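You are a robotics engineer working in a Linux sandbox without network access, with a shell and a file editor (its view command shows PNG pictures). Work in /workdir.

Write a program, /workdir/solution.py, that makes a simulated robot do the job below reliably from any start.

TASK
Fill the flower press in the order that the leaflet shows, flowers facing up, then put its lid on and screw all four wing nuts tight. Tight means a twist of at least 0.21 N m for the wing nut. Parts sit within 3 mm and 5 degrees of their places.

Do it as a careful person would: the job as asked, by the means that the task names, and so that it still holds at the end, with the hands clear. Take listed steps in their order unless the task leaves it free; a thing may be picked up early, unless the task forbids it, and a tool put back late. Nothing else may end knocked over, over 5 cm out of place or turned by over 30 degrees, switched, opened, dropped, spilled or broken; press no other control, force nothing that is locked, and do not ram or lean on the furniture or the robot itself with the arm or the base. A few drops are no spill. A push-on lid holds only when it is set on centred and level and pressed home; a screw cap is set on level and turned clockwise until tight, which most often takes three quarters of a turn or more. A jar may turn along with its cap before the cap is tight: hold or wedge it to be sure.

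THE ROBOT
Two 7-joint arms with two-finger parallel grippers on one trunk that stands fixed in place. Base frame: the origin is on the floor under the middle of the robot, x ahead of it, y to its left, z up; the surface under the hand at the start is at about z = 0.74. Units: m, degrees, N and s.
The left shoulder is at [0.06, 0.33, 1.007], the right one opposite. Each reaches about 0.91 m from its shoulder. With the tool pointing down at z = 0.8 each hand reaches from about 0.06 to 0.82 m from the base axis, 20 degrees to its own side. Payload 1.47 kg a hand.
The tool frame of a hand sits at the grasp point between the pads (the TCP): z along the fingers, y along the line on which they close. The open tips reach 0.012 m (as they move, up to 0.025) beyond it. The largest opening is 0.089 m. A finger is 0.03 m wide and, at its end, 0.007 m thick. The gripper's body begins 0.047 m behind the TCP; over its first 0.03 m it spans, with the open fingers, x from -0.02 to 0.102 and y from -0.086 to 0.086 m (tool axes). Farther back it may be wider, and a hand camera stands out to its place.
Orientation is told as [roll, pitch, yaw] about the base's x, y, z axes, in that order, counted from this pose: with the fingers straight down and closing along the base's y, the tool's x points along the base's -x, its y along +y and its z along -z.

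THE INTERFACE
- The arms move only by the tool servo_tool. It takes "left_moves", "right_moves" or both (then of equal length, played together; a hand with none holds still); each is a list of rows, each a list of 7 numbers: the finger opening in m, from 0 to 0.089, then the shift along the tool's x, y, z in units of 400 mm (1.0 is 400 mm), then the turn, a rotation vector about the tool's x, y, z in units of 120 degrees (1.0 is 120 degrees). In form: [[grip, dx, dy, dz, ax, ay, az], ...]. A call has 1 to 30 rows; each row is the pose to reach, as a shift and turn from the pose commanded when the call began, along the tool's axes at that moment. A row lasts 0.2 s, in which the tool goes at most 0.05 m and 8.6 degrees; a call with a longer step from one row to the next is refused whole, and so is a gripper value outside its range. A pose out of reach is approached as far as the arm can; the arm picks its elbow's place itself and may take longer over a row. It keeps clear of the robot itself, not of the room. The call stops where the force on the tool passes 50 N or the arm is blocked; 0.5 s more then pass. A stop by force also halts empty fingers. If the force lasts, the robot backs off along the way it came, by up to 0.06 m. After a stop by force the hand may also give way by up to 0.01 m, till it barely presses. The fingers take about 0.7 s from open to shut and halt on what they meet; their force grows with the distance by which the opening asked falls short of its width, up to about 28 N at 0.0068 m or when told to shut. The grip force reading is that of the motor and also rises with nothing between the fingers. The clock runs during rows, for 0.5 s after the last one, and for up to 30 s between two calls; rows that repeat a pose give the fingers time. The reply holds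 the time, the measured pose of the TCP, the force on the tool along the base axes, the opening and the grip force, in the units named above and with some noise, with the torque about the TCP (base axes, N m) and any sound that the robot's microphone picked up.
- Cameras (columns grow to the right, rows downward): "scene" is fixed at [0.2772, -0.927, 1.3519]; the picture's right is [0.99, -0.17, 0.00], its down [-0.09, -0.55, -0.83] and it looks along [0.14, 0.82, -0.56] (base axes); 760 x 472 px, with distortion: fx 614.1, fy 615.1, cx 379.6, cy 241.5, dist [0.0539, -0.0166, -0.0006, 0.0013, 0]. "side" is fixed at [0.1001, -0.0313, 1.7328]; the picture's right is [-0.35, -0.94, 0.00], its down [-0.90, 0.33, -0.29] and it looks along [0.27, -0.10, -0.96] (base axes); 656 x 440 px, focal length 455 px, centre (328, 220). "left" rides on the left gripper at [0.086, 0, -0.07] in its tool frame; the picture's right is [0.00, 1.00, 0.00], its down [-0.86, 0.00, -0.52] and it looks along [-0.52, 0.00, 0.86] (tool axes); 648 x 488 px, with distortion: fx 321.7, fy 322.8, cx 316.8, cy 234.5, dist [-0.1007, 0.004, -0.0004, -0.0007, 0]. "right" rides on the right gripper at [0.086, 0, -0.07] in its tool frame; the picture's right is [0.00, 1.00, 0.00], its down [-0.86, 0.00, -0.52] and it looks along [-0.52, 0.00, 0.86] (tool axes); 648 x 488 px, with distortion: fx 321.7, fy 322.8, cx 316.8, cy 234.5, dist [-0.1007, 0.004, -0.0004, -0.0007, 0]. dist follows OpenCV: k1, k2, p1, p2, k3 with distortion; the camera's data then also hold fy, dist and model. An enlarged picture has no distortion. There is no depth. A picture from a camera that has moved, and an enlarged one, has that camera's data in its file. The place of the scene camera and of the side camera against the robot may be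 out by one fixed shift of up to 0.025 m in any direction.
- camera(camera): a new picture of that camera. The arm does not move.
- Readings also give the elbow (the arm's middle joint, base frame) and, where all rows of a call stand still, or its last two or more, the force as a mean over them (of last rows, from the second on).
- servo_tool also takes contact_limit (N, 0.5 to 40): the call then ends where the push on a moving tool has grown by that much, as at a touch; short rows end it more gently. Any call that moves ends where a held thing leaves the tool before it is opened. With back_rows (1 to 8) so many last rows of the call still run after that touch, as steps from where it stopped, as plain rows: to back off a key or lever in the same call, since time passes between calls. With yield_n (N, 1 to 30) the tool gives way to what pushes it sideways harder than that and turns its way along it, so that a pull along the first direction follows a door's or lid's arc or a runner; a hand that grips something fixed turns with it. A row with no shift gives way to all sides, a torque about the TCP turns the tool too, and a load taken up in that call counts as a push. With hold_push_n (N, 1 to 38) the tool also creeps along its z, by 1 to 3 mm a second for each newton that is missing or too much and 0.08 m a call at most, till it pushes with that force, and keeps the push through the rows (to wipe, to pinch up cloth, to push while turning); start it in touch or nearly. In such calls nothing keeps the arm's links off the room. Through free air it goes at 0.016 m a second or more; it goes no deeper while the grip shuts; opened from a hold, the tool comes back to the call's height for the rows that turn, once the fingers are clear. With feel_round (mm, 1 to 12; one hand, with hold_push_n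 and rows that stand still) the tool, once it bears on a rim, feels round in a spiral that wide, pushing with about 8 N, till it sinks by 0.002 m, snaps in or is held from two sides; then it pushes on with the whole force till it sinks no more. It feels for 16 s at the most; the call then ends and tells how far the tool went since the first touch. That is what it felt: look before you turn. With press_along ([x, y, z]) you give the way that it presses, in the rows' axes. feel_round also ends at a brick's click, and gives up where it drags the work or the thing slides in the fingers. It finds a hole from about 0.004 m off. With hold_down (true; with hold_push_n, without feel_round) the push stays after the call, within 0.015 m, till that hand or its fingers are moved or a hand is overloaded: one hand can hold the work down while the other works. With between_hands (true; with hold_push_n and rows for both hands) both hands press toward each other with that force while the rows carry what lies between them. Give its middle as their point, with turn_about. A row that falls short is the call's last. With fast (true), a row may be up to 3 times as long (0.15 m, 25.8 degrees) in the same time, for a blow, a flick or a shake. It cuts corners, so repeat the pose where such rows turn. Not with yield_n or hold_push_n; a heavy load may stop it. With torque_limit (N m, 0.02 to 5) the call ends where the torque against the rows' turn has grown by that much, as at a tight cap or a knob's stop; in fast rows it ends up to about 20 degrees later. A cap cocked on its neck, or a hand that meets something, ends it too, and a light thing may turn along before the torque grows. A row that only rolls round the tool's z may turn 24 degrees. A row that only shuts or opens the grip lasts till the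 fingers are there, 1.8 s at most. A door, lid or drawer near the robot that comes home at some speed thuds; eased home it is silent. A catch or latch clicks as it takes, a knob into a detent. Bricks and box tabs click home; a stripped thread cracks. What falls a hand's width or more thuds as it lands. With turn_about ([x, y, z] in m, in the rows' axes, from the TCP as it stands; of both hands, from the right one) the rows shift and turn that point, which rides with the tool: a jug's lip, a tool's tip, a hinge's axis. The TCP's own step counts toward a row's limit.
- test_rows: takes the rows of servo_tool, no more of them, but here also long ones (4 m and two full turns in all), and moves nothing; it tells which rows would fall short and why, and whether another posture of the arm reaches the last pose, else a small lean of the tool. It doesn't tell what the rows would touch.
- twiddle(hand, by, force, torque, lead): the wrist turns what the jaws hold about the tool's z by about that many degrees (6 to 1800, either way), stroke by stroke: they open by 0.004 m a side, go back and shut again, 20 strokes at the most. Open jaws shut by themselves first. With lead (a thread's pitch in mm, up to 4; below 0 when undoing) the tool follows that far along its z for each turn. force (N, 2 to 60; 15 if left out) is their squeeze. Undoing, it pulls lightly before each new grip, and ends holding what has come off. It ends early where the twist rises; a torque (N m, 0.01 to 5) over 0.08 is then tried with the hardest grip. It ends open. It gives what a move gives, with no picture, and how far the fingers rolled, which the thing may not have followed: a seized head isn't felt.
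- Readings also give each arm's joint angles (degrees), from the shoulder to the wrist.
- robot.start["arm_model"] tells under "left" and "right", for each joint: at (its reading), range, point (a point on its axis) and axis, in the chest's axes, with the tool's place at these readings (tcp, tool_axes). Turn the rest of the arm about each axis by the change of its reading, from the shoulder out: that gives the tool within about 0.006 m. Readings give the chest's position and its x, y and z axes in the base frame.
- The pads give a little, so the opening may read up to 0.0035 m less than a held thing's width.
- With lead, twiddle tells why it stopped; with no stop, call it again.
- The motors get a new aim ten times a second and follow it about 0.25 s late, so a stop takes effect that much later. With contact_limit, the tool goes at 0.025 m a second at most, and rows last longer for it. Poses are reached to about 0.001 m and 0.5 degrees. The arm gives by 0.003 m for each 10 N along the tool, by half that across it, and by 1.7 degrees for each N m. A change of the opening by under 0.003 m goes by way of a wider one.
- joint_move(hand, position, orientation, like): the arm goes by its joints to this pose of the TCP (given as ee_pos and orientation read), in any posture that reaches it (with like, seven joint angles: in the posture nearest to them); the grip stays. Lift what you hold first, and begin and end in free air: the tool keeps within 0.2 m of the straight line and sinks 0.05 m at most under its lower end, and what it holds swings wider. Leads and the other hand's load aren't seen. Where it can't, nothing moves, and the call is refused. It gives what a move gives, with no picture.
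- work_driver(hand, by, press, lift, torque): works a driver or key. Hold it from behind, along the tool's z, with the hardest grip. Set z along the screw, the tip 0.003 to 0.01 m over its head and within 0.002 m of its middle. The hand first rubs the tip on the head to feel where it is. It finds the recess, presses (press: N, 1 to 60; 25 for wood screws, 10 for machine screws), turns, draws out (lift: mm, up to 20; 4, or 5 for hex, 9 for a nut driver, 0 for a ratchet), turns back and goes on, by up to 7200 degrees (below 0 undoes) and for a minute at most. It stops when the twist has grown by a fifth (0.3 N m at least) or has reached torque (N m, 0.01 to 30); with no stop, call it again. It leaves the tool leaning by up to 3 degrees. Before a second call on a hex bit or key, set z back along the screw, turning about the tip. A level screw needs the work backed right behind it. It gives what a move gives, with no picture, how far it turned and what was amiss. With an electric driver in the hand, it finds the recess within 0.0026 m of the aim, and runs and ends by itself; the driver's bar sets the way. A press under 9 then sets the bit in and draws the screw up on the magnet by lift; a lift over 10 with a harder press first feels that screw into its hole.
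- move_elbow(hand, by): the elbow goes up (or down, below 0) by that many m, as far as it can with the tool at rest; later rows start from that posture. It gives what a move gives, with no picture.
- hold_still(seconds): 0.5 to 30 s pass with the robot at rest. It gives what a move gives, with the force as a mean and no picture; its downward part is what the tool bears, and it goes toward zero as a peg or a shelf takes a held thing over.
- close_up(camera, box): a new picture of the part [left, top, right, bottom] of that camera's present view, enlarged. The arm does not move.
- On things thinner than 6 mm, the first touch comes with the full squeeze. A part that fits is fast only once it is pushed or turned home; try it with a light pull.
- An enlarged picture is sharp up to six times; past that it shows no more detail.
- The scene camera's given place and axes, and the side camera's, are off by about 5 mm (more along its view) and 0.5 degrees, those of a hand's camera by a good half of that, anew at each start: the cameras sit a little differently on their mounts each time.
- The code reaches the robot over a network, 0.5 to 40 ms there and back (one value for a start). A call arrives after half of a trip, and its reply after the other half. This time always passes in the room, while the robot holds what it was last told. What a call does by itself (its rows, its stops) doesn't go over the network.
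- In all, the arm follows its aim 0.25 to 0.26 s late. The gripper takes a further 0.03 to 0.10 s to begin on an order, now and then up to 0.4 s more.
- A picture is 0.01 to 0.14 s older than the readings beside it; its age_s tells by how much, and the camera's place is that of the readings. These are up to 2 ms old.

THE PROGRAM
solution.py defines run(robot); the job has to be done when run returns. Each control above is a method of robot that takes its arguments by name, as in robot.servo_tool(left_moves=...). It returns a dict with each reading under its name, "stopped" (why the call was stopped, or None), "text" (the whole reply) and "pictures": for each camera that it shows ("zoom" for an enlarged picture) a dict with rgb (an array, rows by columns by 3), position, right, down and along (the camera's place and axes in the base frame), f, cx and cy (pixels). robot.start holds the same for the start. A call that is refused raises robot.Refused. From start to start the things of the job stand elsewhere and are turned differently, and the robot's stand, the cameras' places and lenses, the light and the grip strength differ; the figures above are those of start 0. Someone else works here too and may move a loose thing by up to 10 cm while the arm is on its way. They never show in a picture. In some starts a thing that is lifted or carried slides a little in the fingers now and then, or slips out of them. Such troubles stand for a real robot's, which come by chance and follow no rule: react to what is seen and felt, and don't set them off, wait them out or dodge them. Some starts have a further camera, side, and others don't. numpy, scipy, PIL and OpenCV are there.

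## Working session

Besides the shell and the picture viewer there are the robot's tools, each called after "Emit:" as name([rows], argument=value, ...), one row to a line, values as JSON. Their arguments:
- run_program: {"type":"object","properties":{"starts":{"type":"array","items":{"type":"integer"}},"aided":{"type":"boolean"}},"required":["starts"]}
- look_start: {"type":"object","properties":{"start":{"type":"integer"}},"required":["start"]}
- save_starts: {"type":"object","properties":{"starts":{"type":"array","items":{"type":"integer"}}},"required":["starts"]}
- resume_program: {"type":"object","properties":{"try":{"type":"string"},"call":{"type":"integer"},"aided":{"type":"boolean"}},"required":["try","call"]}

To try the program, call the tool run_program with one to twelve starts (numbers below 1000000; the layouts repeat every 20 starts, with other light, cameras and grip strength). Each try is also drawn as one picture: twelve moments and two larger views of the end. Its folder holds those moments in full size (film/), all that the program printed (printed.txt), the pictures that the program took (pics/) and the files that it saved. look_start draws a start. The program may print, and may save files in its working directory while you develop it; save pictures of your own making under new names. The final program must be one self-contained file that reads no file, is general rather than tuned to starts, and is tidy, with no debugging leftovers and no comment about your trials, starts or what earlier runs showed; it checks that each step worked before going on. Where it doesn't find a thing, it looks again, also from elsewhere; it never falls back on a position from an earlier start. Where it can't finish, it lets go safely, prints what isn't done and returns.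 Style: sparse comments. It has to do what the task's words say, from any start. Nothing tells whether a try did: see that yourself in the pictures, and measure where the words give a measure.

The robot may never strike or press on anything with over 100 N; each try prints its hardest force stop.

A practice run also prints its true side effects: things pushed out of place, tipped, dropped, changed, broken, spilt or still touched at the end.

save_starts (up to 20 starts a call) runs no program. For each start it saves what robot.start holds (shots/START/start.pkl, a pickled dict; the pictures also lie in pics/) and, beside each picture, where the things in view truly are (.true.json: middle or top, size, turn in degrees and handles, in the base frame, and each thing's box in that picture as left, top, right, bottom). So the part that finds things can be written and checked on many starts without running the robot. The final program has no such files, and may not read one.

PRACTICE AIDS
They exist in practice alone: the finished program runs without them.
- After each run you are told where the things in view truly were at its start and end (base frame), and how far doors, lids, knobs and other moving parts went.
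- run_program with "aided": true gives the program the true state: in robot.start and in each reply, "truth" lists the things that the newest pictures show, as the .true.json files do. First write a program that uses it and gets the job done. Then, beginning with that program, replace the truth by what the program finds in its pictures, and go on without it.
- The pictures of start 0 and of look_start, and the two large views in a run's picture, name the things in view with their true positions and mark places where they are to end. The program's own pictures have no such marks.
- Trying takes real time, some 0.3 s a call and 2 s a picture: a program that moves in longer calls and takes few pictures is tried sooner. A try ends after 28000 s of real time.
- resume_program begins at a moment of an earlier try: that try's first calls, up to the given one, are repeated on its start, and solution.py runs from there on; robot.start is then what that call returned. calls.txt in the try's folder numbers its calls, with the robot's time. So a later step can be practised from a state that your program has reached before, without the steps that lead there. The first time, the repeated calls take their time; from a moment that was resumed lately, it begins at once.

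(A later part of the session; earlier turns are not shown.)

```bash
cd /workdir; cat > summ.py <<'E'
import json,pickle,glob,sys
for s in range(20):
    d=pickle.load(open(f'shots/{s}/start.pkl','rb'))
    th={}
    for f in glob.glob(f'shots/{s}/pics/*.true.json'):
        for t in json.load(open(f))['things']:
            th[(t['name'],tuple(t['centre']))]=t
    print('==',s,list(d['pictures']),d['left_ee_pos'],d['right_ee_pos'],d['left_orientation'],d['right_orientation'],d['chest position'], d['pictures']['scene']['position'], d['pictures']['right']['rgb'].shape, d['pictures']['right']['f'])
    for k in sorted(th):
        t=th[k]; print('   ',t['name'],t['centre'],t['size'],t['yaw'],t['tilt'],t['foot_top_z'])
E
python3 summ.py
```

```text
== 0 ['scene', 'right', 'left', 'side'] [0.416, 0.2028, 1.0732] [0.4084, -0.2179, 1.0834] [0.0, 0.0, 0.0] [0.0, 0.0, 0.0] [-0.0001, -0.0, 1.007] [ 0.2772 -0.927   1.3519] (488, 648, 3) 321.7
    corrugated card [0.36, 0.14, 0.808] [0.12, 0.12, 0.003] -90.0 90 [0.748, 0.868]
    corrugated card [0.435, 0.14, 0.808] [0.12, 0.12, 0.003] -90.0 90 [0.748, 0.868]
    corrugated card [0.51, 0.14, 0.808] [0.12, 0.12, 0.003] -90.0 90 [0.748, 0.868]
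    fern blotter [0.439, -0.5, 0.808] [0.12, 0.12, 0.002] -90.0 91 [0.748, 0.868]
    flower press base [0.48, -0.185, 0.768] [0.132, 0.132, 0.04] -90.0 0 [0.748, 0.788]
    flower press drawing board [0.47, -0.185, 0.75] [0.8, 0.3, 0.02] -90.0 0 [0.74, 0.76]
    flower press lid [0.5, -0.017, 0.76] [0.132, 0.132, 0.025] -90.0 0 [0.748, 0.773]
    marigold blotter [0.364, -0.375, 0.808] [0.12, 0.12, 0.002] -90.0 91 [0.748, 0.868]
    pansy blotter [0.514, -0.36, 0.808] [0.12, 0.12, 0.002] -90.0 91 [0.748, 0.868]
    wing nut [0.356, 0.052, 0.756] [0.03, 0.013, 0.017] -106.0 0 [0.748, 0.765]
    wing nut [0.419, -0.291, 0.756] [0.03, 0.013, 0.017] 136.0 0 [0.748, 0.765]
    wing nut [0.484, -0.317, 0.756] [0.03, 0.013, 0.017] 111.0 0 [0.748, 0.765]
    wing nut [0.605, -0.035, 0.756] [0.03, 0.013, 0.017] -135.0 0 [0.748, 0.765]
== 1 ['scene', 'right', 'left', 'side'] [0.4208, 0.3017, 1.0304] [0.3829, -0.0818, 1.0901] [0.0, 0.0, 0.0] [0.0, 0.0, 0.0] [-0.0001, -0.0001, 1.0069] [ 0.2811 -0.6892  1.4687] (488, 648, 3) 321.7
    corrugated card [0.51, 0.24, 0.808] [0.12, 0.12, 0.003] -90.0 90 [0.748, 0.868]
    corrugated card [0.585, 0.24, 0.808] [0.12, 0.12, 0.003] -90.0 90 [0.748, 0.868]
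    corrugated card [0.66, 0.24, 0.808] [0.12, 0.12, 0.003] -90.0 90 [0.748, 0.868]
    fern blotter [0.589, -0.4, 0.808] [0.12, 0.12, 0.002] -90.0 91 [0.748, 0.868]
    flower press base [0.63, -0.085, 0.768] [0.132, 0.132, 0.04] -90.0 0 [0.748, 0.788]
    flower press drawing board [0.62, -0.085, 0.75] [0.8, 0.3, 0.02] -90.0 0 [0.74, 0.76]
    flower press lid [0.65, 0.083, 0.76] [0.132, 0.132, 0.025] -90.0 0 [0.748, 0.773]
    marigold blotter [0.514, -0.275, 0.808] [0.12, 0.12, 0.002] -90.0 91 [0.748, 0.868]
    pansy blotter [0.664, -0.26, 0.808] [0.12, 0.12, 0.002] -90.0 91 [0.748, 0.868]
    wing nut [0.515, 0.035, 0.756] [0.03, 0.013, 0.017] -75.0 0 [0.748, 0.765]
    wing nut [0.54, 0.308, 0.756] [0.03, 0.013, 0.017] -47.0 0 [0.748, 0.765]
    wing nut [0.731, -0.151, 0.756] [0.03, 0.013, 0.017] 39.0 0 [0.748, 0.765]
    wing nut [0.759, 0.092, 0.756] [0.03, 0.013, 0.017] -175.0 0 [0.748, 0.765]
== 2 ['scene', 'right', 'left', 'side'] [0.4272, 0.1777, 1.0668] [0.4122, -0.2108, 1.0658] [0.0, 0.0, 0.0] [0.0, 0.0, 0.0] [-0.0001, 0.0001, 1.0071] [0.0835 0.2366 1.6117] (488, 648, 3) 321.7
    corrugated card [0.41, 0.19, 0.808] [0.12, 0.12, 0.003] -90.0 90 [0.748, 0.868]
    corrugated card [0.485, 0.19, 0.808] [0.12, 0.12, 0.003] -90.0 90 [0.748, 0.868]
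    corrugated card [0.56, 0.19, 0.808] [0.12, 0.12, 0.003] -90.0 90 [0.748, 0.868]
    fern blotter [0.489, -0.45, 0.808] [0.12, 0.12, 0.002] -90.0 91 [0.748, 0.868]
    flower press base [0.53, -0.135, 0.768] [0.132, 0.132, 0.04] -90.0 0 [0.748, 0.788]
    flower press drawing board [0.52, -0.135, 0.75] [0.8, 0.3, 0.02] -90.0 0 [0.74, 0.76]
    flower press lid [0.55, 0.033, 0.76] [0.132, 0.132, 0.025] -90.0 0 [0.748, 0.773]
    marigold blotter [0.414, -0.325, 0.808] [0.12, 0.12, 0.002] -90.0 91 [0.748, 0.868]
    pansy blotter [0.564, -0.31, 0.808] [0.12, 0.12, 0.002] -90.0 91 [0.748, 0.868]
    wing nut [0.346, -0.251, 0.748] [0.03, 0.013, 0.017] 122.0 0 [0.74, 0.757]
    wing nut [0.352, -0.329, 0.748] [0.03, 0.013, 0.017] -77.0 0 [0.74, 0.757]
    wing nut [0.414, 0.097, 0.756] [0.03, 0.013, 0.017] 58.0 0 [0.748, 0.765]
    wing nut [0.652, -0.286, 0.756] [0.03, 0.013, 0.017] -81.0 0 [0.748, 0.765]
== 3 ['scene', 'right', 'left', 'side'] [0.3914, 0.5544, 1.0788] [0.4708, -0.3578, 0.9867] [0.0, 0.0, 0.0] [0.0, 0.0, 0.0] [0.0001, 0.0001, 1.0069] [ 0.9729 -1.0198  1.759 ] (488, 648, 3) 321.7
    corrugated card [0.46, 0.09, 0.808] [0.12, 0.12, 0.003] -90.0 90 [0.748, 0.868]
    corrugated card [0.535, 0.09, 0.808] [0.12, 0.12, 0.003] -90.0 90 [0.748, 0.868]
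    corrugated card [0.61, 0.09, 0.808] [0.12, 0.12, 0.003] -90.0 90 [0.748, 0.868]
    fern blotter [0.539, -0.55, 0.808] [0.12, 0.12, 0.002] -90.0 91 [0.748, 0.868]
    flower press base [0.58, -0.235, 0.768] [0.132, 0.132, 0.04] -90.0 0 [0.748, 0.788]
    flower press drawing board [0.57, -0.235, 0.75] [0.8, 0.3, 0.02] -90.0 0 [0.74, 0.76]
    flower press leaflet [0.86, -0.294, 0.873] [0.42, 0.193, 0.265] -87.0 0 [0.74, 1.005]
    flower press lid [0.6, -0.067, 0.76] [0.132, 0.132, 0.025] -90.0 0 [0.748, 0.773]
    marigold blotter [0.464, -0.425, 0.808] [0.12, 0.12, 0.002] -90.0 91 [0.748, 0.868]
    pansy blotter [0.614, -0.41, 0.808] [0.12, 0.12, 0.002] -90.0 91 [0.748, 0.868]
    wing nut [0.484, -0.312, 0.756] [0.03, 0.013, 0.017] -54.0 0 [0.748, 0.765]
    wing nut [0.641, 0.084, 0.756] [0.03, 0.013, 0.017] -68.0 0 [0.748, 0.765]
    wing nut [0.674, -0.386, 0.756] [0.03, 0.013, 0.017] -90.0 0 [0.748, 0.765]
    wing nut [0.683, -0.231, 0.756] [0.03, 0.013, 0.017] 164.0 0 [0.748, 0.765]
== 4 ['scene', 'right', 'left', 'side'] [0.4318, 0.1662, 1.0728] [0.5085, -0.2034, 0.9853] [0.0, 0.0, 0.0] [0.0, 0.0, 0.0] [0.0, -0.0002, 1.007] [0.516  0.7041 1.7878] (488, 648, 3) 321.7
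    corrugated card [0.46, 0.19, 0.808] [0.12, 0.12, 0.003] -90.0 90 [0.748, 0.868]
    corrugated card [0.535, 0.19, 0.808] [0.12, 0.12, 0.003] -90.0 90 [0.748, 0.868]
    corrugated card [0.61, 0.19, 0.808] [0.12, 0.12, 0.003] -90.0 90 [0.748, 0.868]
    fern blotter [0.54, -0.45, 0.808] [0.12, 0.12, 0.002] -90.0 90 [0.748, 0.868]
    flower press base [0.58, -0.135, 0.768] [0.132, 0.132, 0.04] -90.0 0 [0.748, 0.788]
    flower press drawing board [0.57, -0.135, 0.75] [0.8, 0.3, 0.02] -90.0 0 [0.74, 0.76]
    flower press leaflet [0.856, -0.055, 0.873] [0.42, 0.193, 0.265] -86.0 0 [0.74, 1.005]
    flower press lid [0.485, 0.029, 0.76] [0.132, 0.132, 0.025] 82.0 0 [0.748, 0.773]
    marigold blotter [0.465, -0.325, 0.808] [0.12, 0.12, 0.002] -90.0 90 [0.748, 0.868]
    pansy blotter [0.615, -0.31, 0.808] [0.12, 0.12, 0.002] -90.0 90 [0.748, 0.868]
    wing nut [0.425, -0.428, 0.756] [0.03, 0.013, 0.017] 157.0 0 [0.748, 0.765]
    wing nut [0.595, 0.024, 0.756] [0.03, 0.013, 0.017] -87.0 0 [0.748, 0.765]
    wing nut [0.699, 0.143, 0.756] [0.03, 0.013, 0.017] -58.0 0 [0.748, 0.765]
    wing nut [0.713, -0.199, 0.756] [0.03, 0.013, 0.017] 38.0 0 [0.748, 0.765]
== 5 ['scene', 'right', 'left', 'side'] [0.4503, 0.1061, 0.9884] [0.4216, -0.1909, 1.0358] [0.0, 0.0, 0.0] [0.0, 0.0, 0.0] [-0.0002, -0.0, 1.007] [ 0.744  -0.4641  1.6391] (488, 648, 3) 321.7
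    corrugated card [0.31, 0.19, 0.808] [0.12, 0.12, 0.003] -90.0 90 [0.748, 0.868]
    corrugated card [0.385, 0.19, 0.808] [0.12, 0.12, 0.003] -90.0 90 [0.748, 0.868]
    corrugated card [0.46, 0.19, 0.808] [0.12, 0.12, 0.003] -90.0 90 [0.748, 0.868]
    fern blotter [0.39, -0.45, 0.808] [0.12, 0.12, 0.002] -90.0 91 [0.748, 0.868]
    flower press base [0.43, -0.135, 0.768] [0.132, 0.132, 0.04] -90.0 0 [0.748, 0.788]
    flower press drawing board [0.42, -0.135, 0.75] [0.8, 0.3, 0.02] -90.0 0 [0.74, 0.76]
    flower press leaflet [0.727, -0.174, 0.873] [0.42, 0.193, 0.265] -92.0 0 [0.74, 1.005]
    flower press lid [0.422, 0.032, 0.76] [0.132, 0.132, 0.025] 160.0 0 [0.748, 0.773]
    marigold blotter [0.315, -0.325, 0.808] [0.12, 0.12, 0.002] -90.0 90 [0.748, 0.868]
    pansy blotter [0.465, -0.31, 0.808] [0.12, 0.12, 0.002] -90.0 90 [0.748, 0.868]
    wing nut [0.249, -0.15, 0.748] [0.03, 0.013, 0.017] -48.0 0 [0.74, 0.757]
    wing nut [0.412, -0.272, 0.756] [0.03, 0.013, 0.017] 135.0 0 [0.748, 0.765]
    wing nut [0.437, -0.521, 0.756] [0.03, 0.013, 0.017] 6.0 0 [0.748, 0.765]
    wing nut [0.533, -0.324, 0.756] [0.03, 0.013, 0.017] 76.0 0 [0.748, 0.765]
== 6 ['scene', 'right', 'left', 'side'] [0.4435, 0.1319, 1.0408] [0.5949, -0.2953, 0.9985] [0.0, 0.0, 0.0] [0.0, 0.0, 0.1] [-0.0001, -0.0001, 1.007] [ 0.4988 -0.93    1.3688] (488, 648, 3) 321.7
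    corrugated card [0.41, 0.14, 0.808] [0.12, 0.12, 0.003] -90.0 90 [0.748, 0.868]
    corrugated card [0.485, 0.14, 0.808] [0.12, 0.12, 0.003] -90.0 90 [0.748, 0.868]
    corrugated card [0.56, 0.14, 0.808] [0.12, 0.12, 0.003] -90.0 90 [0.748, 0.868]
    fern blotter [0.49, -0.5, 0.808] [0.12, 0.12, 0.002] -90.0 90 [0.748, 0.868]
    flower press base [0.53, -0.185, 0.768] [0.132, 0.132, 0.04] -90.0 0 [0.748, 0.788]
    flower press drawing board [0.52, -0.185, 0.75] [0.8, 0.3, 0.02] -90.0 0 [0.74, 0.76]
    flower press leaflet [0.814, -0.262, 0.873] [0.42, 0.193, 0.265] -93.0 0 [0.74, 1.005]
    flower press lid [0.459, -0.02, 0.76] [0.132, 0.132, 0.025] 20.0 0 [0.748, 0.773]
    marigold blotter [0.415, -0.375, 0.808] [0.12, 0.12, 0.002] -90.0 90 [0.748, 0.868]
    pansy blotter [0.565, -0.36, 0.808] [0.12, 0.12, 0.002] -90.0 90 [0.748, 0.868]
    wing nut [0.359, -0.407, 0.749] [0.03, 0.013, 0.017] 164.0 11 [0.738, 0.761]
    wing nut [0.557, -0.464, 0.756] [0.03, 0.013, 0.017] 58.0 0 [0.748, 0.765]
    wing nut [0.6, 0.074, 0.756] [0.03, 0.013, 0.017] 10.0 0 [0.748, 0.765]
    wing nut [0.624, -0.16, 0.756] [0.03, 0.013, 0.017] -77.0 0 [0.748, 0.765]
== 7 ['scene', 'right', 'left', 'side'] [0.4269, 0.4275, 1.0629] [0.462, -0.0266, 1.0589] [0.0, 0.0, 0.0] [0.0, 0.0, 0.0] [0.0001, -0.0002, 1.0068] [ 0.1766 -0.6268  1.4617] (488, 648, 3) 321.7
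    corrugated card [0.36, 0.29, 0.808] [0.12, 0.12, 0.003] -90.0 90 [0.748, 0.868]
    corrugated card [0.435, 0.29, 0.808] [0.12, 0.12, 0.003] -90.0 90 [0.748, 0.868]
    corrugated card [0.51, 0.29, 0.808] [0.12, 0.12, 0.003] -90.0 90 [0.748, 0.868]
    fern blotter [0.439, -0.35, 0.808] [0.12, 0.12, 0.002] -90.0 91 [0.748, 0.868]
    flower press base [0.48, -0.035, 0.768] [0.132, 0.132, 0.04] -90.0 0 [0.748, 0.788]
    flower press drawing board [0.47, -0.035, 0.75] [0.8, 0.3, 0.02] -90.0 0 [0.74, 0.76]
    flower press leaflet [0.787, -0.02, 0.873] [0.42, 0.193, 0.265] -84.0 0 [0.74, 1.005]
    flower press lid [0.5, 0.133, 0.76] [0.132, 0.132, 0.025] -90.0 0 [0.748, 0.773]
    marigold blotter [0.364, -0.225, 0.808] [0.12, 0.12, 0.002] -90.0 91 [0.748, 0.868]
    pansy blotter [0.514, -0.21, 0.808] [0.12, 0.12, 0.002] -90.0 91 [0.748, 0.868]
    wing nut [0.306, 0.215, 0.746] [0.03, 0.013, 0.017] 96.0 90 [0.735, 0.757]
    wing nut [0.359, 0.153, 0.756] [0.03, 0.013, 0.017] 71.0 0 [0.748, 0.765]
    wing nut [0.393, 0.09, 0.756] [0.03, 0.013, 0.017] -135.0 0 [0.748, 0.765]
    wing nut [0.573, -0.067, 0.756] [0.03, 0.013, 0.017] -81.0 0 [0.748, 0.765]
== 8 ['scene', 'right', 'left', 'side'] [0.4577, 0.1936, 0.9926] [0.4229, -0.1884, 1.063] [0.0, 0.0, 0.1] [0.0, -0.1, 0.0] [-0.0, 0.0, 1.007] [ 0.9191 -0.8153  1.7933] (488, 648, 3) 321.7
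    corrugated card [0.36, 0.19, 0.808] [0.12, 0.12, 0.003] -90.0 90 [0.748, 0.868]
    corrugated card [0.435, 0.19, 0.808] [0.12, 0.12, 0.003] -90.0 90 [0.748, 0.868]
    corrugated card [0.51, 0.19, 0.808] [0.12, 0.12, 0.003] -90.0 90 [0.748, 0.868]
    fern blotter [0.439, -0.45, 0.808] [0.12, 0.12, 0.002] -90.0 91 [0.748, 0.868]
    flower press base [0.48, -0.135, 0.768] [0.132, 0.132, 0.04] -90.0 0 [0.748, 0.788]
    flower press drawing board [0.47, -0.135, 0.75] [0.8, 0.3, 0.02] -90.0 0 [0.74, 0.76]
    flower press leaflet [0.77, -0.085, 0.873] [0.42, 0.193, 0.265] -95.0 0 [0.74, 1.005]
    flower press lid [0.5, 0.033, 0.76] [0.132, 0.132, 0.025] -90.0 0 [0.748, 0.773]
    marigold blotter [0.364, -0.325, 0.808] [0.12, 0.12, 0.002] -90.0 91 [0.748, 0.868]
    pansy blotter [0.514, -0.31, 0.808] [0.12, 0.12, 0.002] -90.0 91 [0.748, 0.868]
    wing nut [0.298, 0.085, 0.745] [0.03, 0.013, 0.017] 101.0 119 [0.736, 0.755]
    wing nut [0.365, -0.01, 0.756] [0.03, 0.013, 0.017] 85.0 0 [0.748, 0.765]
    wing nut [0.473, -0.52, 0.756] [0.03, 0.013, 0.017] -65.0 0 [0.748, 0.765]
    wing nut [0.566, -0.272, 0.756] [0.03, 0.013, 0.017] -139.0 0 [0.748, 0.765]
== 9 ['scene', 'right', 'left', 'side'] [0.5487, 0.3415, 1.0037] [0.3878, -0.0557, 1.0818] [0.0, -0.1, -0.1] [0.0, 0.0, 0.0] [-0.0002, -0.0002, 1.007] [0.1001 0.61   1.4557] (488, 648, 3) 321.7
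    corrugated card [0.31, 0.24, 0.808] [0.12, 0.12, 0.003] -90.0 90 [0.748, 0.868]
    corrugated card [0.385, 0.24, 0.808] [0.12, 0.12, 0.003] -90.0 90 [0.748, 0.868]
    corrugated card [0.46, 0.24, 0.808] [0.12, 0.12, 0.003] -90.0 90 [0.748, 0.868]
    fern blotter [0.389, -0.4, 0.808] [0.12, 0.12, 0.002] -90.0 91 [0.748, 0.868]
    flower press base [0.43, -0.085, 0.768] [0.132, 0.132, 0.04] -90.0 0 [0.748, 0.788]
    flower press drawing board [0.42, -0.085, 0.75] [0.8, 0.3, 0.02] -90.0 0 [0.74, 0.76]
    flower press leaflet [0.719, -0.169, 0.873] [0.42, 0.193, 0.265] -98.0 0 [0.74, 1.005]
    flower press lid [0.45, 0.083, 0.76] [0.132, 0.132, 0.025] -90.0 0 [0.748, 0.773]
    marigold blotter [0.314, -0.275, 0.808] [0.12, 0.12, 0.002] -90.0 91 [0.748, 0.868]
    pansy blotter [0.464, -0.26, 0.808] [0.12, 0.12, 0.002] -90.0 91 [0.748, 0.868]
    wing nut [0.252, 0.229, 0.745] [0.03, 0.013, 0.017] -100.0 119 [0.736, 0.755]
    wing nut [0.32, 0.134, 0.756] [0.03, 0.013, 0.017] 158.0 0 [0.748, 0.765]
    wing nut [0.348, 0.018, 0.756] [0.03, 0.013, 0.017] -133.0 0 [0.748, 0.765]
    wing nut [0.351, -0.327, 0.756] [0.03, 0.013, 0.017] -168.0 0 [0.748, 0.765]
== 10 ['scene', 'right', 'left', 'side'] [0.4459, 0.1251, 1.0158] [0.4166, -0.2014, 1.0754] [0.0, 0.0, 0.1] [0.0, 0.0, 0.0] [-0.0002, -0.0001, 1.0069] [ 0.4106 -0.7145  1.575 ] (488, 648, 3) 321.7
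    corrugated card [0.51, 0.14, 0.808] [0.12, 0.12, 0.003] -90.0 90 [0.748, 0.868]
    corrugated card [0.585, 0.14, 0.808] [0.12, 0.12, 0.003] -90.0 90 [0.748, 0.868]
    corrugated card [0.66, 0.14, 0.808] [0.12, 0.12, 0.003] -90.0 90 [0.748, 0.868]
    fern blotter [0.59, -0.5, 0.808] [0.12, 0.12, 0.002] -90.0 91 [0.748, 0.868]
    flower press base [0.63, -0.185, 0.768] [0.132, 0.132, 0.04] -90.0 0 [0.748, 0.788]
    flower press drawing board [0.62, -0.185, 0.75] [0.8, 0.3, 0.02] -90.0 0 [0.74, 0.76]
    flower press lid [0.69, -0.019, 0.76] [0.132, 0.132, 0.025] 99.0 0 [0.748, 0.773]
    marigold blotter [0.515, -0.375, 0.808] [0.12, 0.12, 0.002] -90.0 90 [0.748, 0.868]
    pansy blotter [0.665, -0.36, 0.808] [0.12, 0.12, 0.002] -90.0 90 [0.748, 0.868]
    wing nut [0.448, -0.105, 0.748] [0.03, 0.013, 0.017] -153.0 0 [0.74, 0.757]
    wing nut [0.557, -0.341, 0.756] [0.03, 0.013, 0.017] -37.0 0 [0.748, 0.765]
    wing nut [0.565, -0.286, 0.756] [0.03, 0.013, 0.017] 71.0 0 [0.748, 0.765]
    wing nut [0.701, -0.302, 0.756] [0.03, 0.013, 0.017] -156.0 0 [0.748, 0.765]
== 11 ['scene', 'right', 'left', 'side'] [0.4954, 0.1987, 0.9895] [0.363, -0.1468, 1.0862] [0.0, 0.0, 0.0] [0.0, 0.0, 0.0] [-0.0, -0.0002, 1.0068] [ 0.3629 -0.684   1.5846] (488, 648, 3) 321.7
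    corrugated card [0.51, 0.19, 0.808] [0.12, 0.12, 0.003] -90.0 90 [0.748, 0.868]
    corrugated card [0.585, 0.19, 0.808] [0.12, 0.12, 0.003] -90.0 90 [0.748, 0.868]
    corrugated card [0.66, 0.19, 0.808] [0.12, 0.12, 0.003] -90.0 90 [0.748, 0.868]
    fern blotter [0.589, -0.45, 0.808] [0.12, 0.12, 0.002] -90.0 91 [0.748, 0.868]
    flower press base [0.63, -0.135, 0.768] [0.132, 0.132, 0.04] -90.0 0 [0.748, 0.788]
    flower press drawing board [0.62, -0.135, 0.75] [0.8, 0.3, 0.02] -90.0 0 [0.74, 0.76]
    flower press lid [0.65, 0.033, 0.76] [0.132, 0.132, 0.025] -90.0 0 [0.748, 0.773]
    marigold blotter [0.514, -0.325, 0.808] [0.12, 0.12, 0.002] -90.0 91 [0.748, 0.868]
    pansy blotter [0.664, -0.31, 0.808] [0.12, 0.12, 0.002] -90.0 91 [0.748, 0.868]
    wing nut [0.448, -0.231, 0.748] [0.03, 0.013, 0.017] -139.0 0 [0.74, 0.757]
    wing nut [0.477, 0.118, 0.756] [0.03, 0.013, 0.017] -103.0 0 [0.748, 0.765]
    wing nut [0.53, -0.048, 0.756] [0.03, 0.013, 0.017] -41.0 0 [0.748, 0.765]
    wing nut [0.576, -0.339, 0.756] [0.03, 0.013, 0.017] -35.0 0 [0.748, 0.765]
== 12 ['scene', 'right', 'left', 'side'] [0.468, 0.4491, 1.0711] [0.5274, -0.0961, 0.9882] [0.0, -0.1, 0.0] [0.0, 0.0, 0.0] [-0.0, -0.0, 1.0068] [ 0.8637 -0.2613  1.6394] (488, 648, 3) 321.7
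    corrugated card [0.41, 0.29, 0.808] [0.12, 0.12, 0.003] -90.0 90 [0.748, 0.868]
    corrugated card [0.485, 0.29, 0.808] [0.12, 0.12, 0.003] -90.0 90 [0.748, 0.868]
    corrugated card [0.56, 0.29, 0.808] [0.12, 0.12, 0.003] -90.0 90 [0.748, 0.868]
    fern blotter [0.489, -0.35, 0.808] [0.12, 0.12, 0.002] -90.0 91 [0.748, 0.868]
    flower press base [0.53, -0.035, 0.768] [0.132, 0.132, 0.04] -90.0 0 [0.748, 0.788]
    flower press drawing board [0.52, -0.035, 0.75] [0.8, 0.3, 0.02] -90.0 0 [0.74, 0.76]
    flower press leaflet [0.819, 0.065, 0.873] [0.42, 0.193, 0.265] -89.0 0 [0.74, 1.005]
    flower press lid [0.55, 0.133, 0.76] [0.132, 0.132, 0.025] -90.0 0 [0.748, 0.773]
    marigold blotter [0.414, -0.225, 0.808] [0.12, 0.12, 0.002] -90.0 91 [0.748, 0.868]
    pansy blotter [0.564, -0.21, 0.808] [0.12, 0.12, 0.002] -90.0 91 [0.748, 0.868]
    wing nut [0.346, -0.218, 0.748] [0.03, 0.013, 0.017] -24.0 0 [0.74, 0.757]
    wing nut [0.399, -0.31, 0.756] [0.03, 0.013, 0.017] -7.0 0 [0.748, 0.765]
    wing nut [0.459, -0.131, 0.756] [0.03, 0.013, 0.017] -52.0 0 [0.748, 0.765]
    wing nut [0.592, 0.24, 0.756] [0.03, 0.013, 0.017] -115.0 0 [0.748, 0.765]
== 13 ['scene', 'right', 'left', 'side'] [0.4215, 0.1915, 1.0458] [0.4386, -0.1478, 1.055] [0.0, 0.0, 0.0] [0.0, -0.1, 0.0] [-0.0, -0.0, 1.007] [0.6079 0.9385 1.592 ] (488, 648, 3) 321.7
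    corrugated card [0.46, 0.24, 0.808] [0.12, 0.12, 0.003] -90.0 90 [0.748, 0.868]
    corrugated card [0.535, 0.24, 0.808] [0.12, 0.12, 0.003] -90.0 90 [0.748, 0.868]
    corrugated card [0.61, 0.24, 0.808] [0.12, 0.12, 0.003] -90.0 90 [0.748, 0.868]
    fern blotter [0.539, -0.4, 0.808] [0.12, 0.12, 0.002] -90.0 91 [0.748, 0.868]
    flower press base [0.58, -0.085, 0.768] [0.132, 0.132, 0.04] -90.0 0 [0.748, 0.788]
    flower press drawing board [0.57, -0.085, 0.75] [0.8, 0.3, 0.02] -90.0 0 [0.74, 0.76]
    flower press lid [0.6, 0.083, 0.76] [0.132, 0.132, 0.025] -90.0 0 [0.748, 0.773]
    marigold blotter [0.464, -0.275, 0.808] [0.12, 0.12, 0.002] -90.0 91 [0.748, 0.868]
    pansy blotter [0.614, -0.26, 0.808] [0.12, 0.12, 0.002] -90.0 91 [0.748, 0.868]
    wing nut [0.411, -0.267, 0.748] [0.03, 0.013, 0.017] -118.0 0 [0.74, 0.757]
    wing nut [0.486, -0.108, 0.756] [0.03, 0.013, 0.017] -145.0 0 [0.748, 0.765]
    wing nut [0.579, -0.281, 0.756] [0.03, 0.013, 0.017] 151.0 0 [0.748, 0.765]
    wing nut [0.705, 0.047, 0.756] [0.03, 0.013, 0.017] -5.0 0 [0.748, 0.765]
== 14 ['scene', 'right', 'left', 'side'] [0.4199, 0.2682, 1.0411] [0.3677, -0.1348, 1.0879] [0.0, 0.0, 0.0] [0.0, 0.0, 0.0] [-0.0001, 0.0, 1.007] [ 0.367  -1.0285  1.6869] (488, 648, 3) 321.7
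    corrugated card [0.51, 0.19, 0.808] [0.12, 0.12, 0.003] -90.0 90 [0.748, 0.868]
    corrugated card [0.585, 0.19, 0.808] [0.12, 0.12, 0.003] -90.0 90 [0.748, 0.868]
    corrugated card [0.66, 0.19, 0.808] [0.12, 0.12, 0.003] -90.0 90 [0.748, 0.868]
    fern blotter [0.59, -0.45, 0.808] [0.12, 0.12, 0.002] -90.0 91 [0.748, 0.868]
    flower press base [0.63, -0.135, 0.768] [0.132, 0.132, 0.04] -90.0 0 [0.748, 0.788]
    flower press drawing board [0.62, -0.135, 0.75] [0.8, 0.3, 0.02] -90.0 0 [0.74, 0.76]
    flower press lid [0.621, 0.038, 0.76] [0.132, 0.132, 0.025] 12.0 0 [0.748, 0.773]
    marigold blotter [0.515, -0.325, 0.808] [0.12, 0.12, 0.002] -90.0 90 [0.748, 0.868]
    pansy blotter [0.665, -0.31, 0.808] [0.12, 0.12, 0.002] -90.0 90 [0.748, 0.868]
    wing nut [0.444, -0.341, 0.748] [0.03, 0.013, 0.017] 129.0 0 [0.74, 0.757]
    wing nut [0.462, 0.092, 0.749] [0.03, 0.013, 0.017] 59.0 0 [0.74, 0.757]
    wing nut [0.724, -0.102, 0.756] [0.03, 0.013, 0.017] -142.0 0 [0.748, 0.765]
    wing nut [0.757, -0.05, 0.756] [0.03, 0.013, 0.017] -38.0 0 [0.748, 0.765]
== 15 ['scene', 'right', 'left', 'side'] [0.3706, 0.2773, 1.0937] [0.375, -0.1135, 1.0851] [0.0, 0.1, 0.1] [0.0, 0.0, 0.0] [-0.0, 0.0002, 1.0069] [ 0.9052 -0.2228  1.6214] (488, 648, 3) 321.7
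    corrugated card [0.41, 0.29, 0.808] [0.12, 0.12, 0.003] -90.0 90 [0.748, 0.868]
    corrugated card [0.485, 0.29, 0.808] [0.12, 0.12, 0.003] -90.0 90 [0.748, 0.868]
    corrugated card [0.56, 0.29, 0.808] [0.12, 0.12, 0.003] -90.0 90 [0.748, 0.868]
    fern blotter [0.489, -0.35, 0.808] [0.12, 0.12, 0.002] -90.0 91 [0.748, 0.868]
    flower press base [0.53, -0.035, 0.768] [0.132, 0.132, 0.04] -90.0 0 [0.748, 0.788]
    flower press drawing board [0.52, -0.035, 0.75] [0.8, 0.3, 0.02] -90.0 0 [0.74, 0.76]
    flower press lid [0.55, 0.133, 0.76] [0.132, 0.132, 0.025] -90.0 0 [0.748, 0.773]
    marigold blotter [0.414, -0.225, 0.808] [0.12, 0.12, 0.002] -90.0 91 [0.748, 0.868]
    pansy blotter [0.564, -0.21, 0.808] [0.12, 0.12, 0.002] -90.0 91 [0.748, 0.868]
    wing nut [0.514, 0.266, 0.756] [0.03, 0.013, 0.017] -79.0 0 [0.748, 0.765]
    wing nut [0.535, -0.292, 0.756] [0.03, 0.013, 0.017] -144.0 0 [0.748, 0.765]
    wing nut [0.64, 0.026, 0.756] [0.03, 0.013, 0.017] 178.0 0 [0.748, 0.765]
    wing nut [0.664, -0.199, 0.756] [0.03, 0.013, 0.017] -13.0 0 [0.748, 0.765]
== 16 ['scene', 'right', 'left', 'side'] [0.4309, 0.2347, 0.9965] [0.4259, -0.181, 1.0298] [0.0, 0.0, 0.0] [0.0, 0.0, 0.0] [-0.0, -0.0001, 1.0071] [0.4389 0.6402 1.407 ] (488, 648, 3) 321.7
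    corrugated card [0.51, 0.19, 0.808] [0.12, 0.12, 0.003] -90.0 90 [0.748, 0.868]
    corrugated card [0.585, 0.19, 0.808] [0.12, 0.12, 0.003] -90.0 90 [0.748, 0.868]
    corrugated card [0.66, 0.19, 0.808] [0.12, 0.12, 0.003] -90.0 90 [0.748, 0.868]
    fern blotter [0.589, -0.45, 0.808] [0.12, 0.12, 0.002] -90.0 91 [0.748, 0.868]
    flower press base [0.63, -0.135, 0.768] [0.132, 0.132, 0.04] -90.0 0 [0.748, 0.788]
    flower press drawing board [0.62, -0.135, 0.75] [0.8, 0.3, 0.02] -90.0 0 [0.74, 0.76]
    flower press lid [0.65, 0.033, 0.76] [0.132, 0.132, 0.025] -90.0 0 [0.748, 0.773]
    marigold blotter [0.514, -0.325, 0.808] [0.12, 0.12, 0.002] -90.0 91 [0.748, 0.868]
    pansy blotter [0.664, -0.31, 0.808] [0.12, 0.12, 0.002] -90.0 91 [0.748, 0.868]
    wing nut [0.495, -0.009, 0.756] [0.03, 0.013, 0.017] 111.0 0 [0.748, 0.765]
    wing nut [0.707, -0.354, 0.756] [0.03, 0.013, 0.017] -116.0 0 [0.748, 0.765]
    wing nut [0.742, -0.214, 0.756] [0.03, 0.013, 0.017] 46.0 0 [0.748, 0.765]
    wing nut [0.757, -0.093, 0.756] [0.03, 0.013, 0.017] -140.0 0 [0.748, 0.765]
== 17 ['scene', 'right', 'left', 'side'] [0.4567, 0.0741, 1.0435] [0.2857, -0.6607, 1.0243] [0.0, 0.0, 0.0] [0.0, 0.0, 0.0] [-0.0, 0.0001, 1.007] [ 0.5994 -0.9787  1.9602] (488, 648, 3) 321.7
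    corrugated card [0.36, 0.09, 0.808] [0.12, 0.12, 0.003] -90.0 90 [0.748, 0.868]
    corrugated card [0.435, 0.09, 0.808] [0.12, 0.12, 0.003] -90.0 90 [0.748, 0.868]
    corrugated card [0.51, 0.09, 0.808] [0.12, 0.12, 0.003] -90.0 90 [0.748, 0.868]
    fern blotter [0.439, -0.55, 0.808] [0.12, 0.12, 0.002] -90.0 91 [0.748, 0.868]
    flower press base [0.48, -0.235, 0.768] [0.132, 0.132, 0.04] -90.0 0 [0.748, 0.788]
    flower press drawing board [0.47, -0.235, 0.75] [0.8, 0.3, 0.02] -90.0 0 [0.74, 0.76]
    flower press lid [0.5, -0.067, 0.76] [0.132, 0.132, 0.025] -90.0 0 [0.748, 0.773]
    marigold blotter [0.364, -0.425, 0.808] [0.12, 0.12, 0.002] -90.0 91 [0.748, 0.868]
    pansy blotter [0.514, -0.41, 0.808] [0.12, 0.12, 0.002] -90.0 91 [0.748, 0.868]
    wing nut [0.332, -0.556, 0.756] [0.03, 0.013, 0.017] -158.0 0 [0.748, 0.765]
    wing nut [0.332, 0.118, 0.756] [0.03, 0.013, 0.017] 129.0 0 [0.748, 0.765]
    wing nut [0.393, -0.094, 0.756] [0.03, 0.013, 0.017] 136.0 0 [0.748, 0.765]
    wing nut [0.401, -0.032, 0.756] [0.03, 0.013, 0.017] 99.0 0 [0.748, 0.765]
== 18 ['scene', 'right', 'left', 'side'] [0.4124, 0.2102, 1.0755] [0.3551, -0.1652, 1.0907] [0.0, 0.0, 0.0] [0.0, 0.0, 0.0] [0.0002, 0.0001, 1.007] [ 0.2948 -0.8029  1.4536] (488, 648, 3) 321.7
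    corrugated card [0.46, 0.14, 0.808] [0.12, 0.12, 0.003] -90.0 90 [0.748, 0.868]
    corrugated card [0.535, 0.14, 0.808] [0.12, 0.12, 0.003] -90.0 90 [0.748, 0.868]
    corrugated card [0.61, 0.14, 0.808] [0.12, 0.12, 0.003] -90.0 90 [0.748, 0.868]
    fern blotter [0.539, -0.5, 0.808] [0.12, 0.12, 0.002] -90.0 91 [0.748, 0.868]
    flower press base [0.58, -0.185, 0.768] [0.132, 0.132, 0.04] -90.0 0 [0.748, 0.788]
    flower press drawing board [0.57, -0.185, 0.75] [0.8, 0.3, 0.02] -90.0 0 [0.74, 0.76]
    flower press lid [0.6, -0.017, 0.76] [0.132, 0.132, 0.025] -90.0 0 [0.748, 0.773]
    marigold blotter [0.464, -0.375, 0.808] [0.12, 0.12, 0.002] -90.0 91 [0.748, 0.868]
    pansy blotter [0.614, -0.36, 0.808] [0.12, 0.12, 0.002] -90.0 91 [0.748, 0.868]
    wing nut [0.394, -0.307, 0.748] [0.03, 0.013, 0.017] 57.0 0 [0.74, 0.757]
    wing nut [0.425, -0.238, 0.756] [0.03, 0.013, 0.017] -177.0 0 [0.748, 0.765]
    wing nut [0.447, -0.466, 0.756] [0.03, 0.013, 0.017] 155.0 0 [0.748, 0.765]
    wing nut [0.447, -0.072, 0.756] [0.03, 0.013, 0.017] -116.0 0 [0.748, 0.765]
== 19 ['scene', 'right', 'left', 'side'] [0.4329, 0.1633, 1.0418] [0.4438, -0.2512, 1.0626] [0.0, 0.0, 0.0] [0.0, 0.0, 0.0] [0.0, 0.0001, 1.0071] [ 0.8078 -0.7716  1.3638] (488, 648, 3) 321.7
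    corrugated card [0.46, 0.19, 0.808] [0.12, 0.12, 0.003] -90.0 90 [0.748, 0.868]
    corrugated card [0.535, 0.19, 0.808] [0.12, 0.12, 0.003] -90.0 90 [0.748, 0.868]
    corrugated card [0.61, 0.19, 0.808] [0.12, 0.12, 0.003] -90.0 90 [0.748, 0.868]
    fern blotter [0.54, -0.45, 0.808] [0.12, 0.12, 0.002] -90.0 90 [0.748, 0.868]
    flower press base [0.58, -0.135, 0.768] [0.132, 0.132, 0.04] -90.0 0 [0.748, 0.788]
    flower press drawing board [0.57, -0.135, 0.75] [0.8, 0.3, 0.02] -90.0 0 [0.74, 0.76]
    flower press lid [0.48, 0.037, 0.76] [0.132, 0.132, 0.025] 77.0 0 [0.748, 0.773]
    marigold blotter [0.465, -0.325, 0.808] [0.12, 0.12, 0.002] -90.0 90 [0.748, 0.868]
    pansy blotter [0.615, -0.31, 0.808] [0.12, 0.12, 0.002] -90.0 90 [0.748, 0.868]
    wing nut [0.395, -0.373, 0.748] [0.03, 0.013, 0.017] 136.0 0 [0.74, 0.757]
    wing nut [0.423, -0.33, 0.756] [0.03, 0.013, 0.017] -137.0 0 [0.748, 0.765]
    wing nut [0.567, -0.238, 0.756] [0.03, 0.013, 0.017] -63.0 0 [0.748, 0.765]
    wing nut [0.693, -0.279, 0.756] [0.03, 0.013, 0.017] -88.0 0 [0.748, 0.765]
```

```bash
cd /workdir; mkdir -p v; cat > mont.py <<'E'
import pickle,sys,cv2,numpy as np
cam=sys.argv[1]; ss=[int(a) for a in sys.argv[3:]]
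ims=[]
for s in ss:
    d=pickle.load(open(f'shots/{s}/start.pkl','rb'))
    im=cv2.cvtColor(d['pictures'][cam]['rgb'],cv2.COLOR_RGB2BGR)
    cv2.putText(im,str(s),(5,25),0,0.8,(0,255,255),2)
    ims.append(im)
while len(ims)%2: ims.append(np.zeros_like(ims[0]))
rows=[np.hstack(ims[i:i+2]) for i in range(0,len(ims),2)]
cv2.imwrite(sys.argv[2],np.vstack(rows))
E
python3 mont.py right v/r0.png 0 1 2 3 4 5; python3 mont.py scene v/s0.png 0 1 2 3 4 5;  python3 mont.py side v/d0.png 0 1 2 3 4 5
```

```text
(no output)
```

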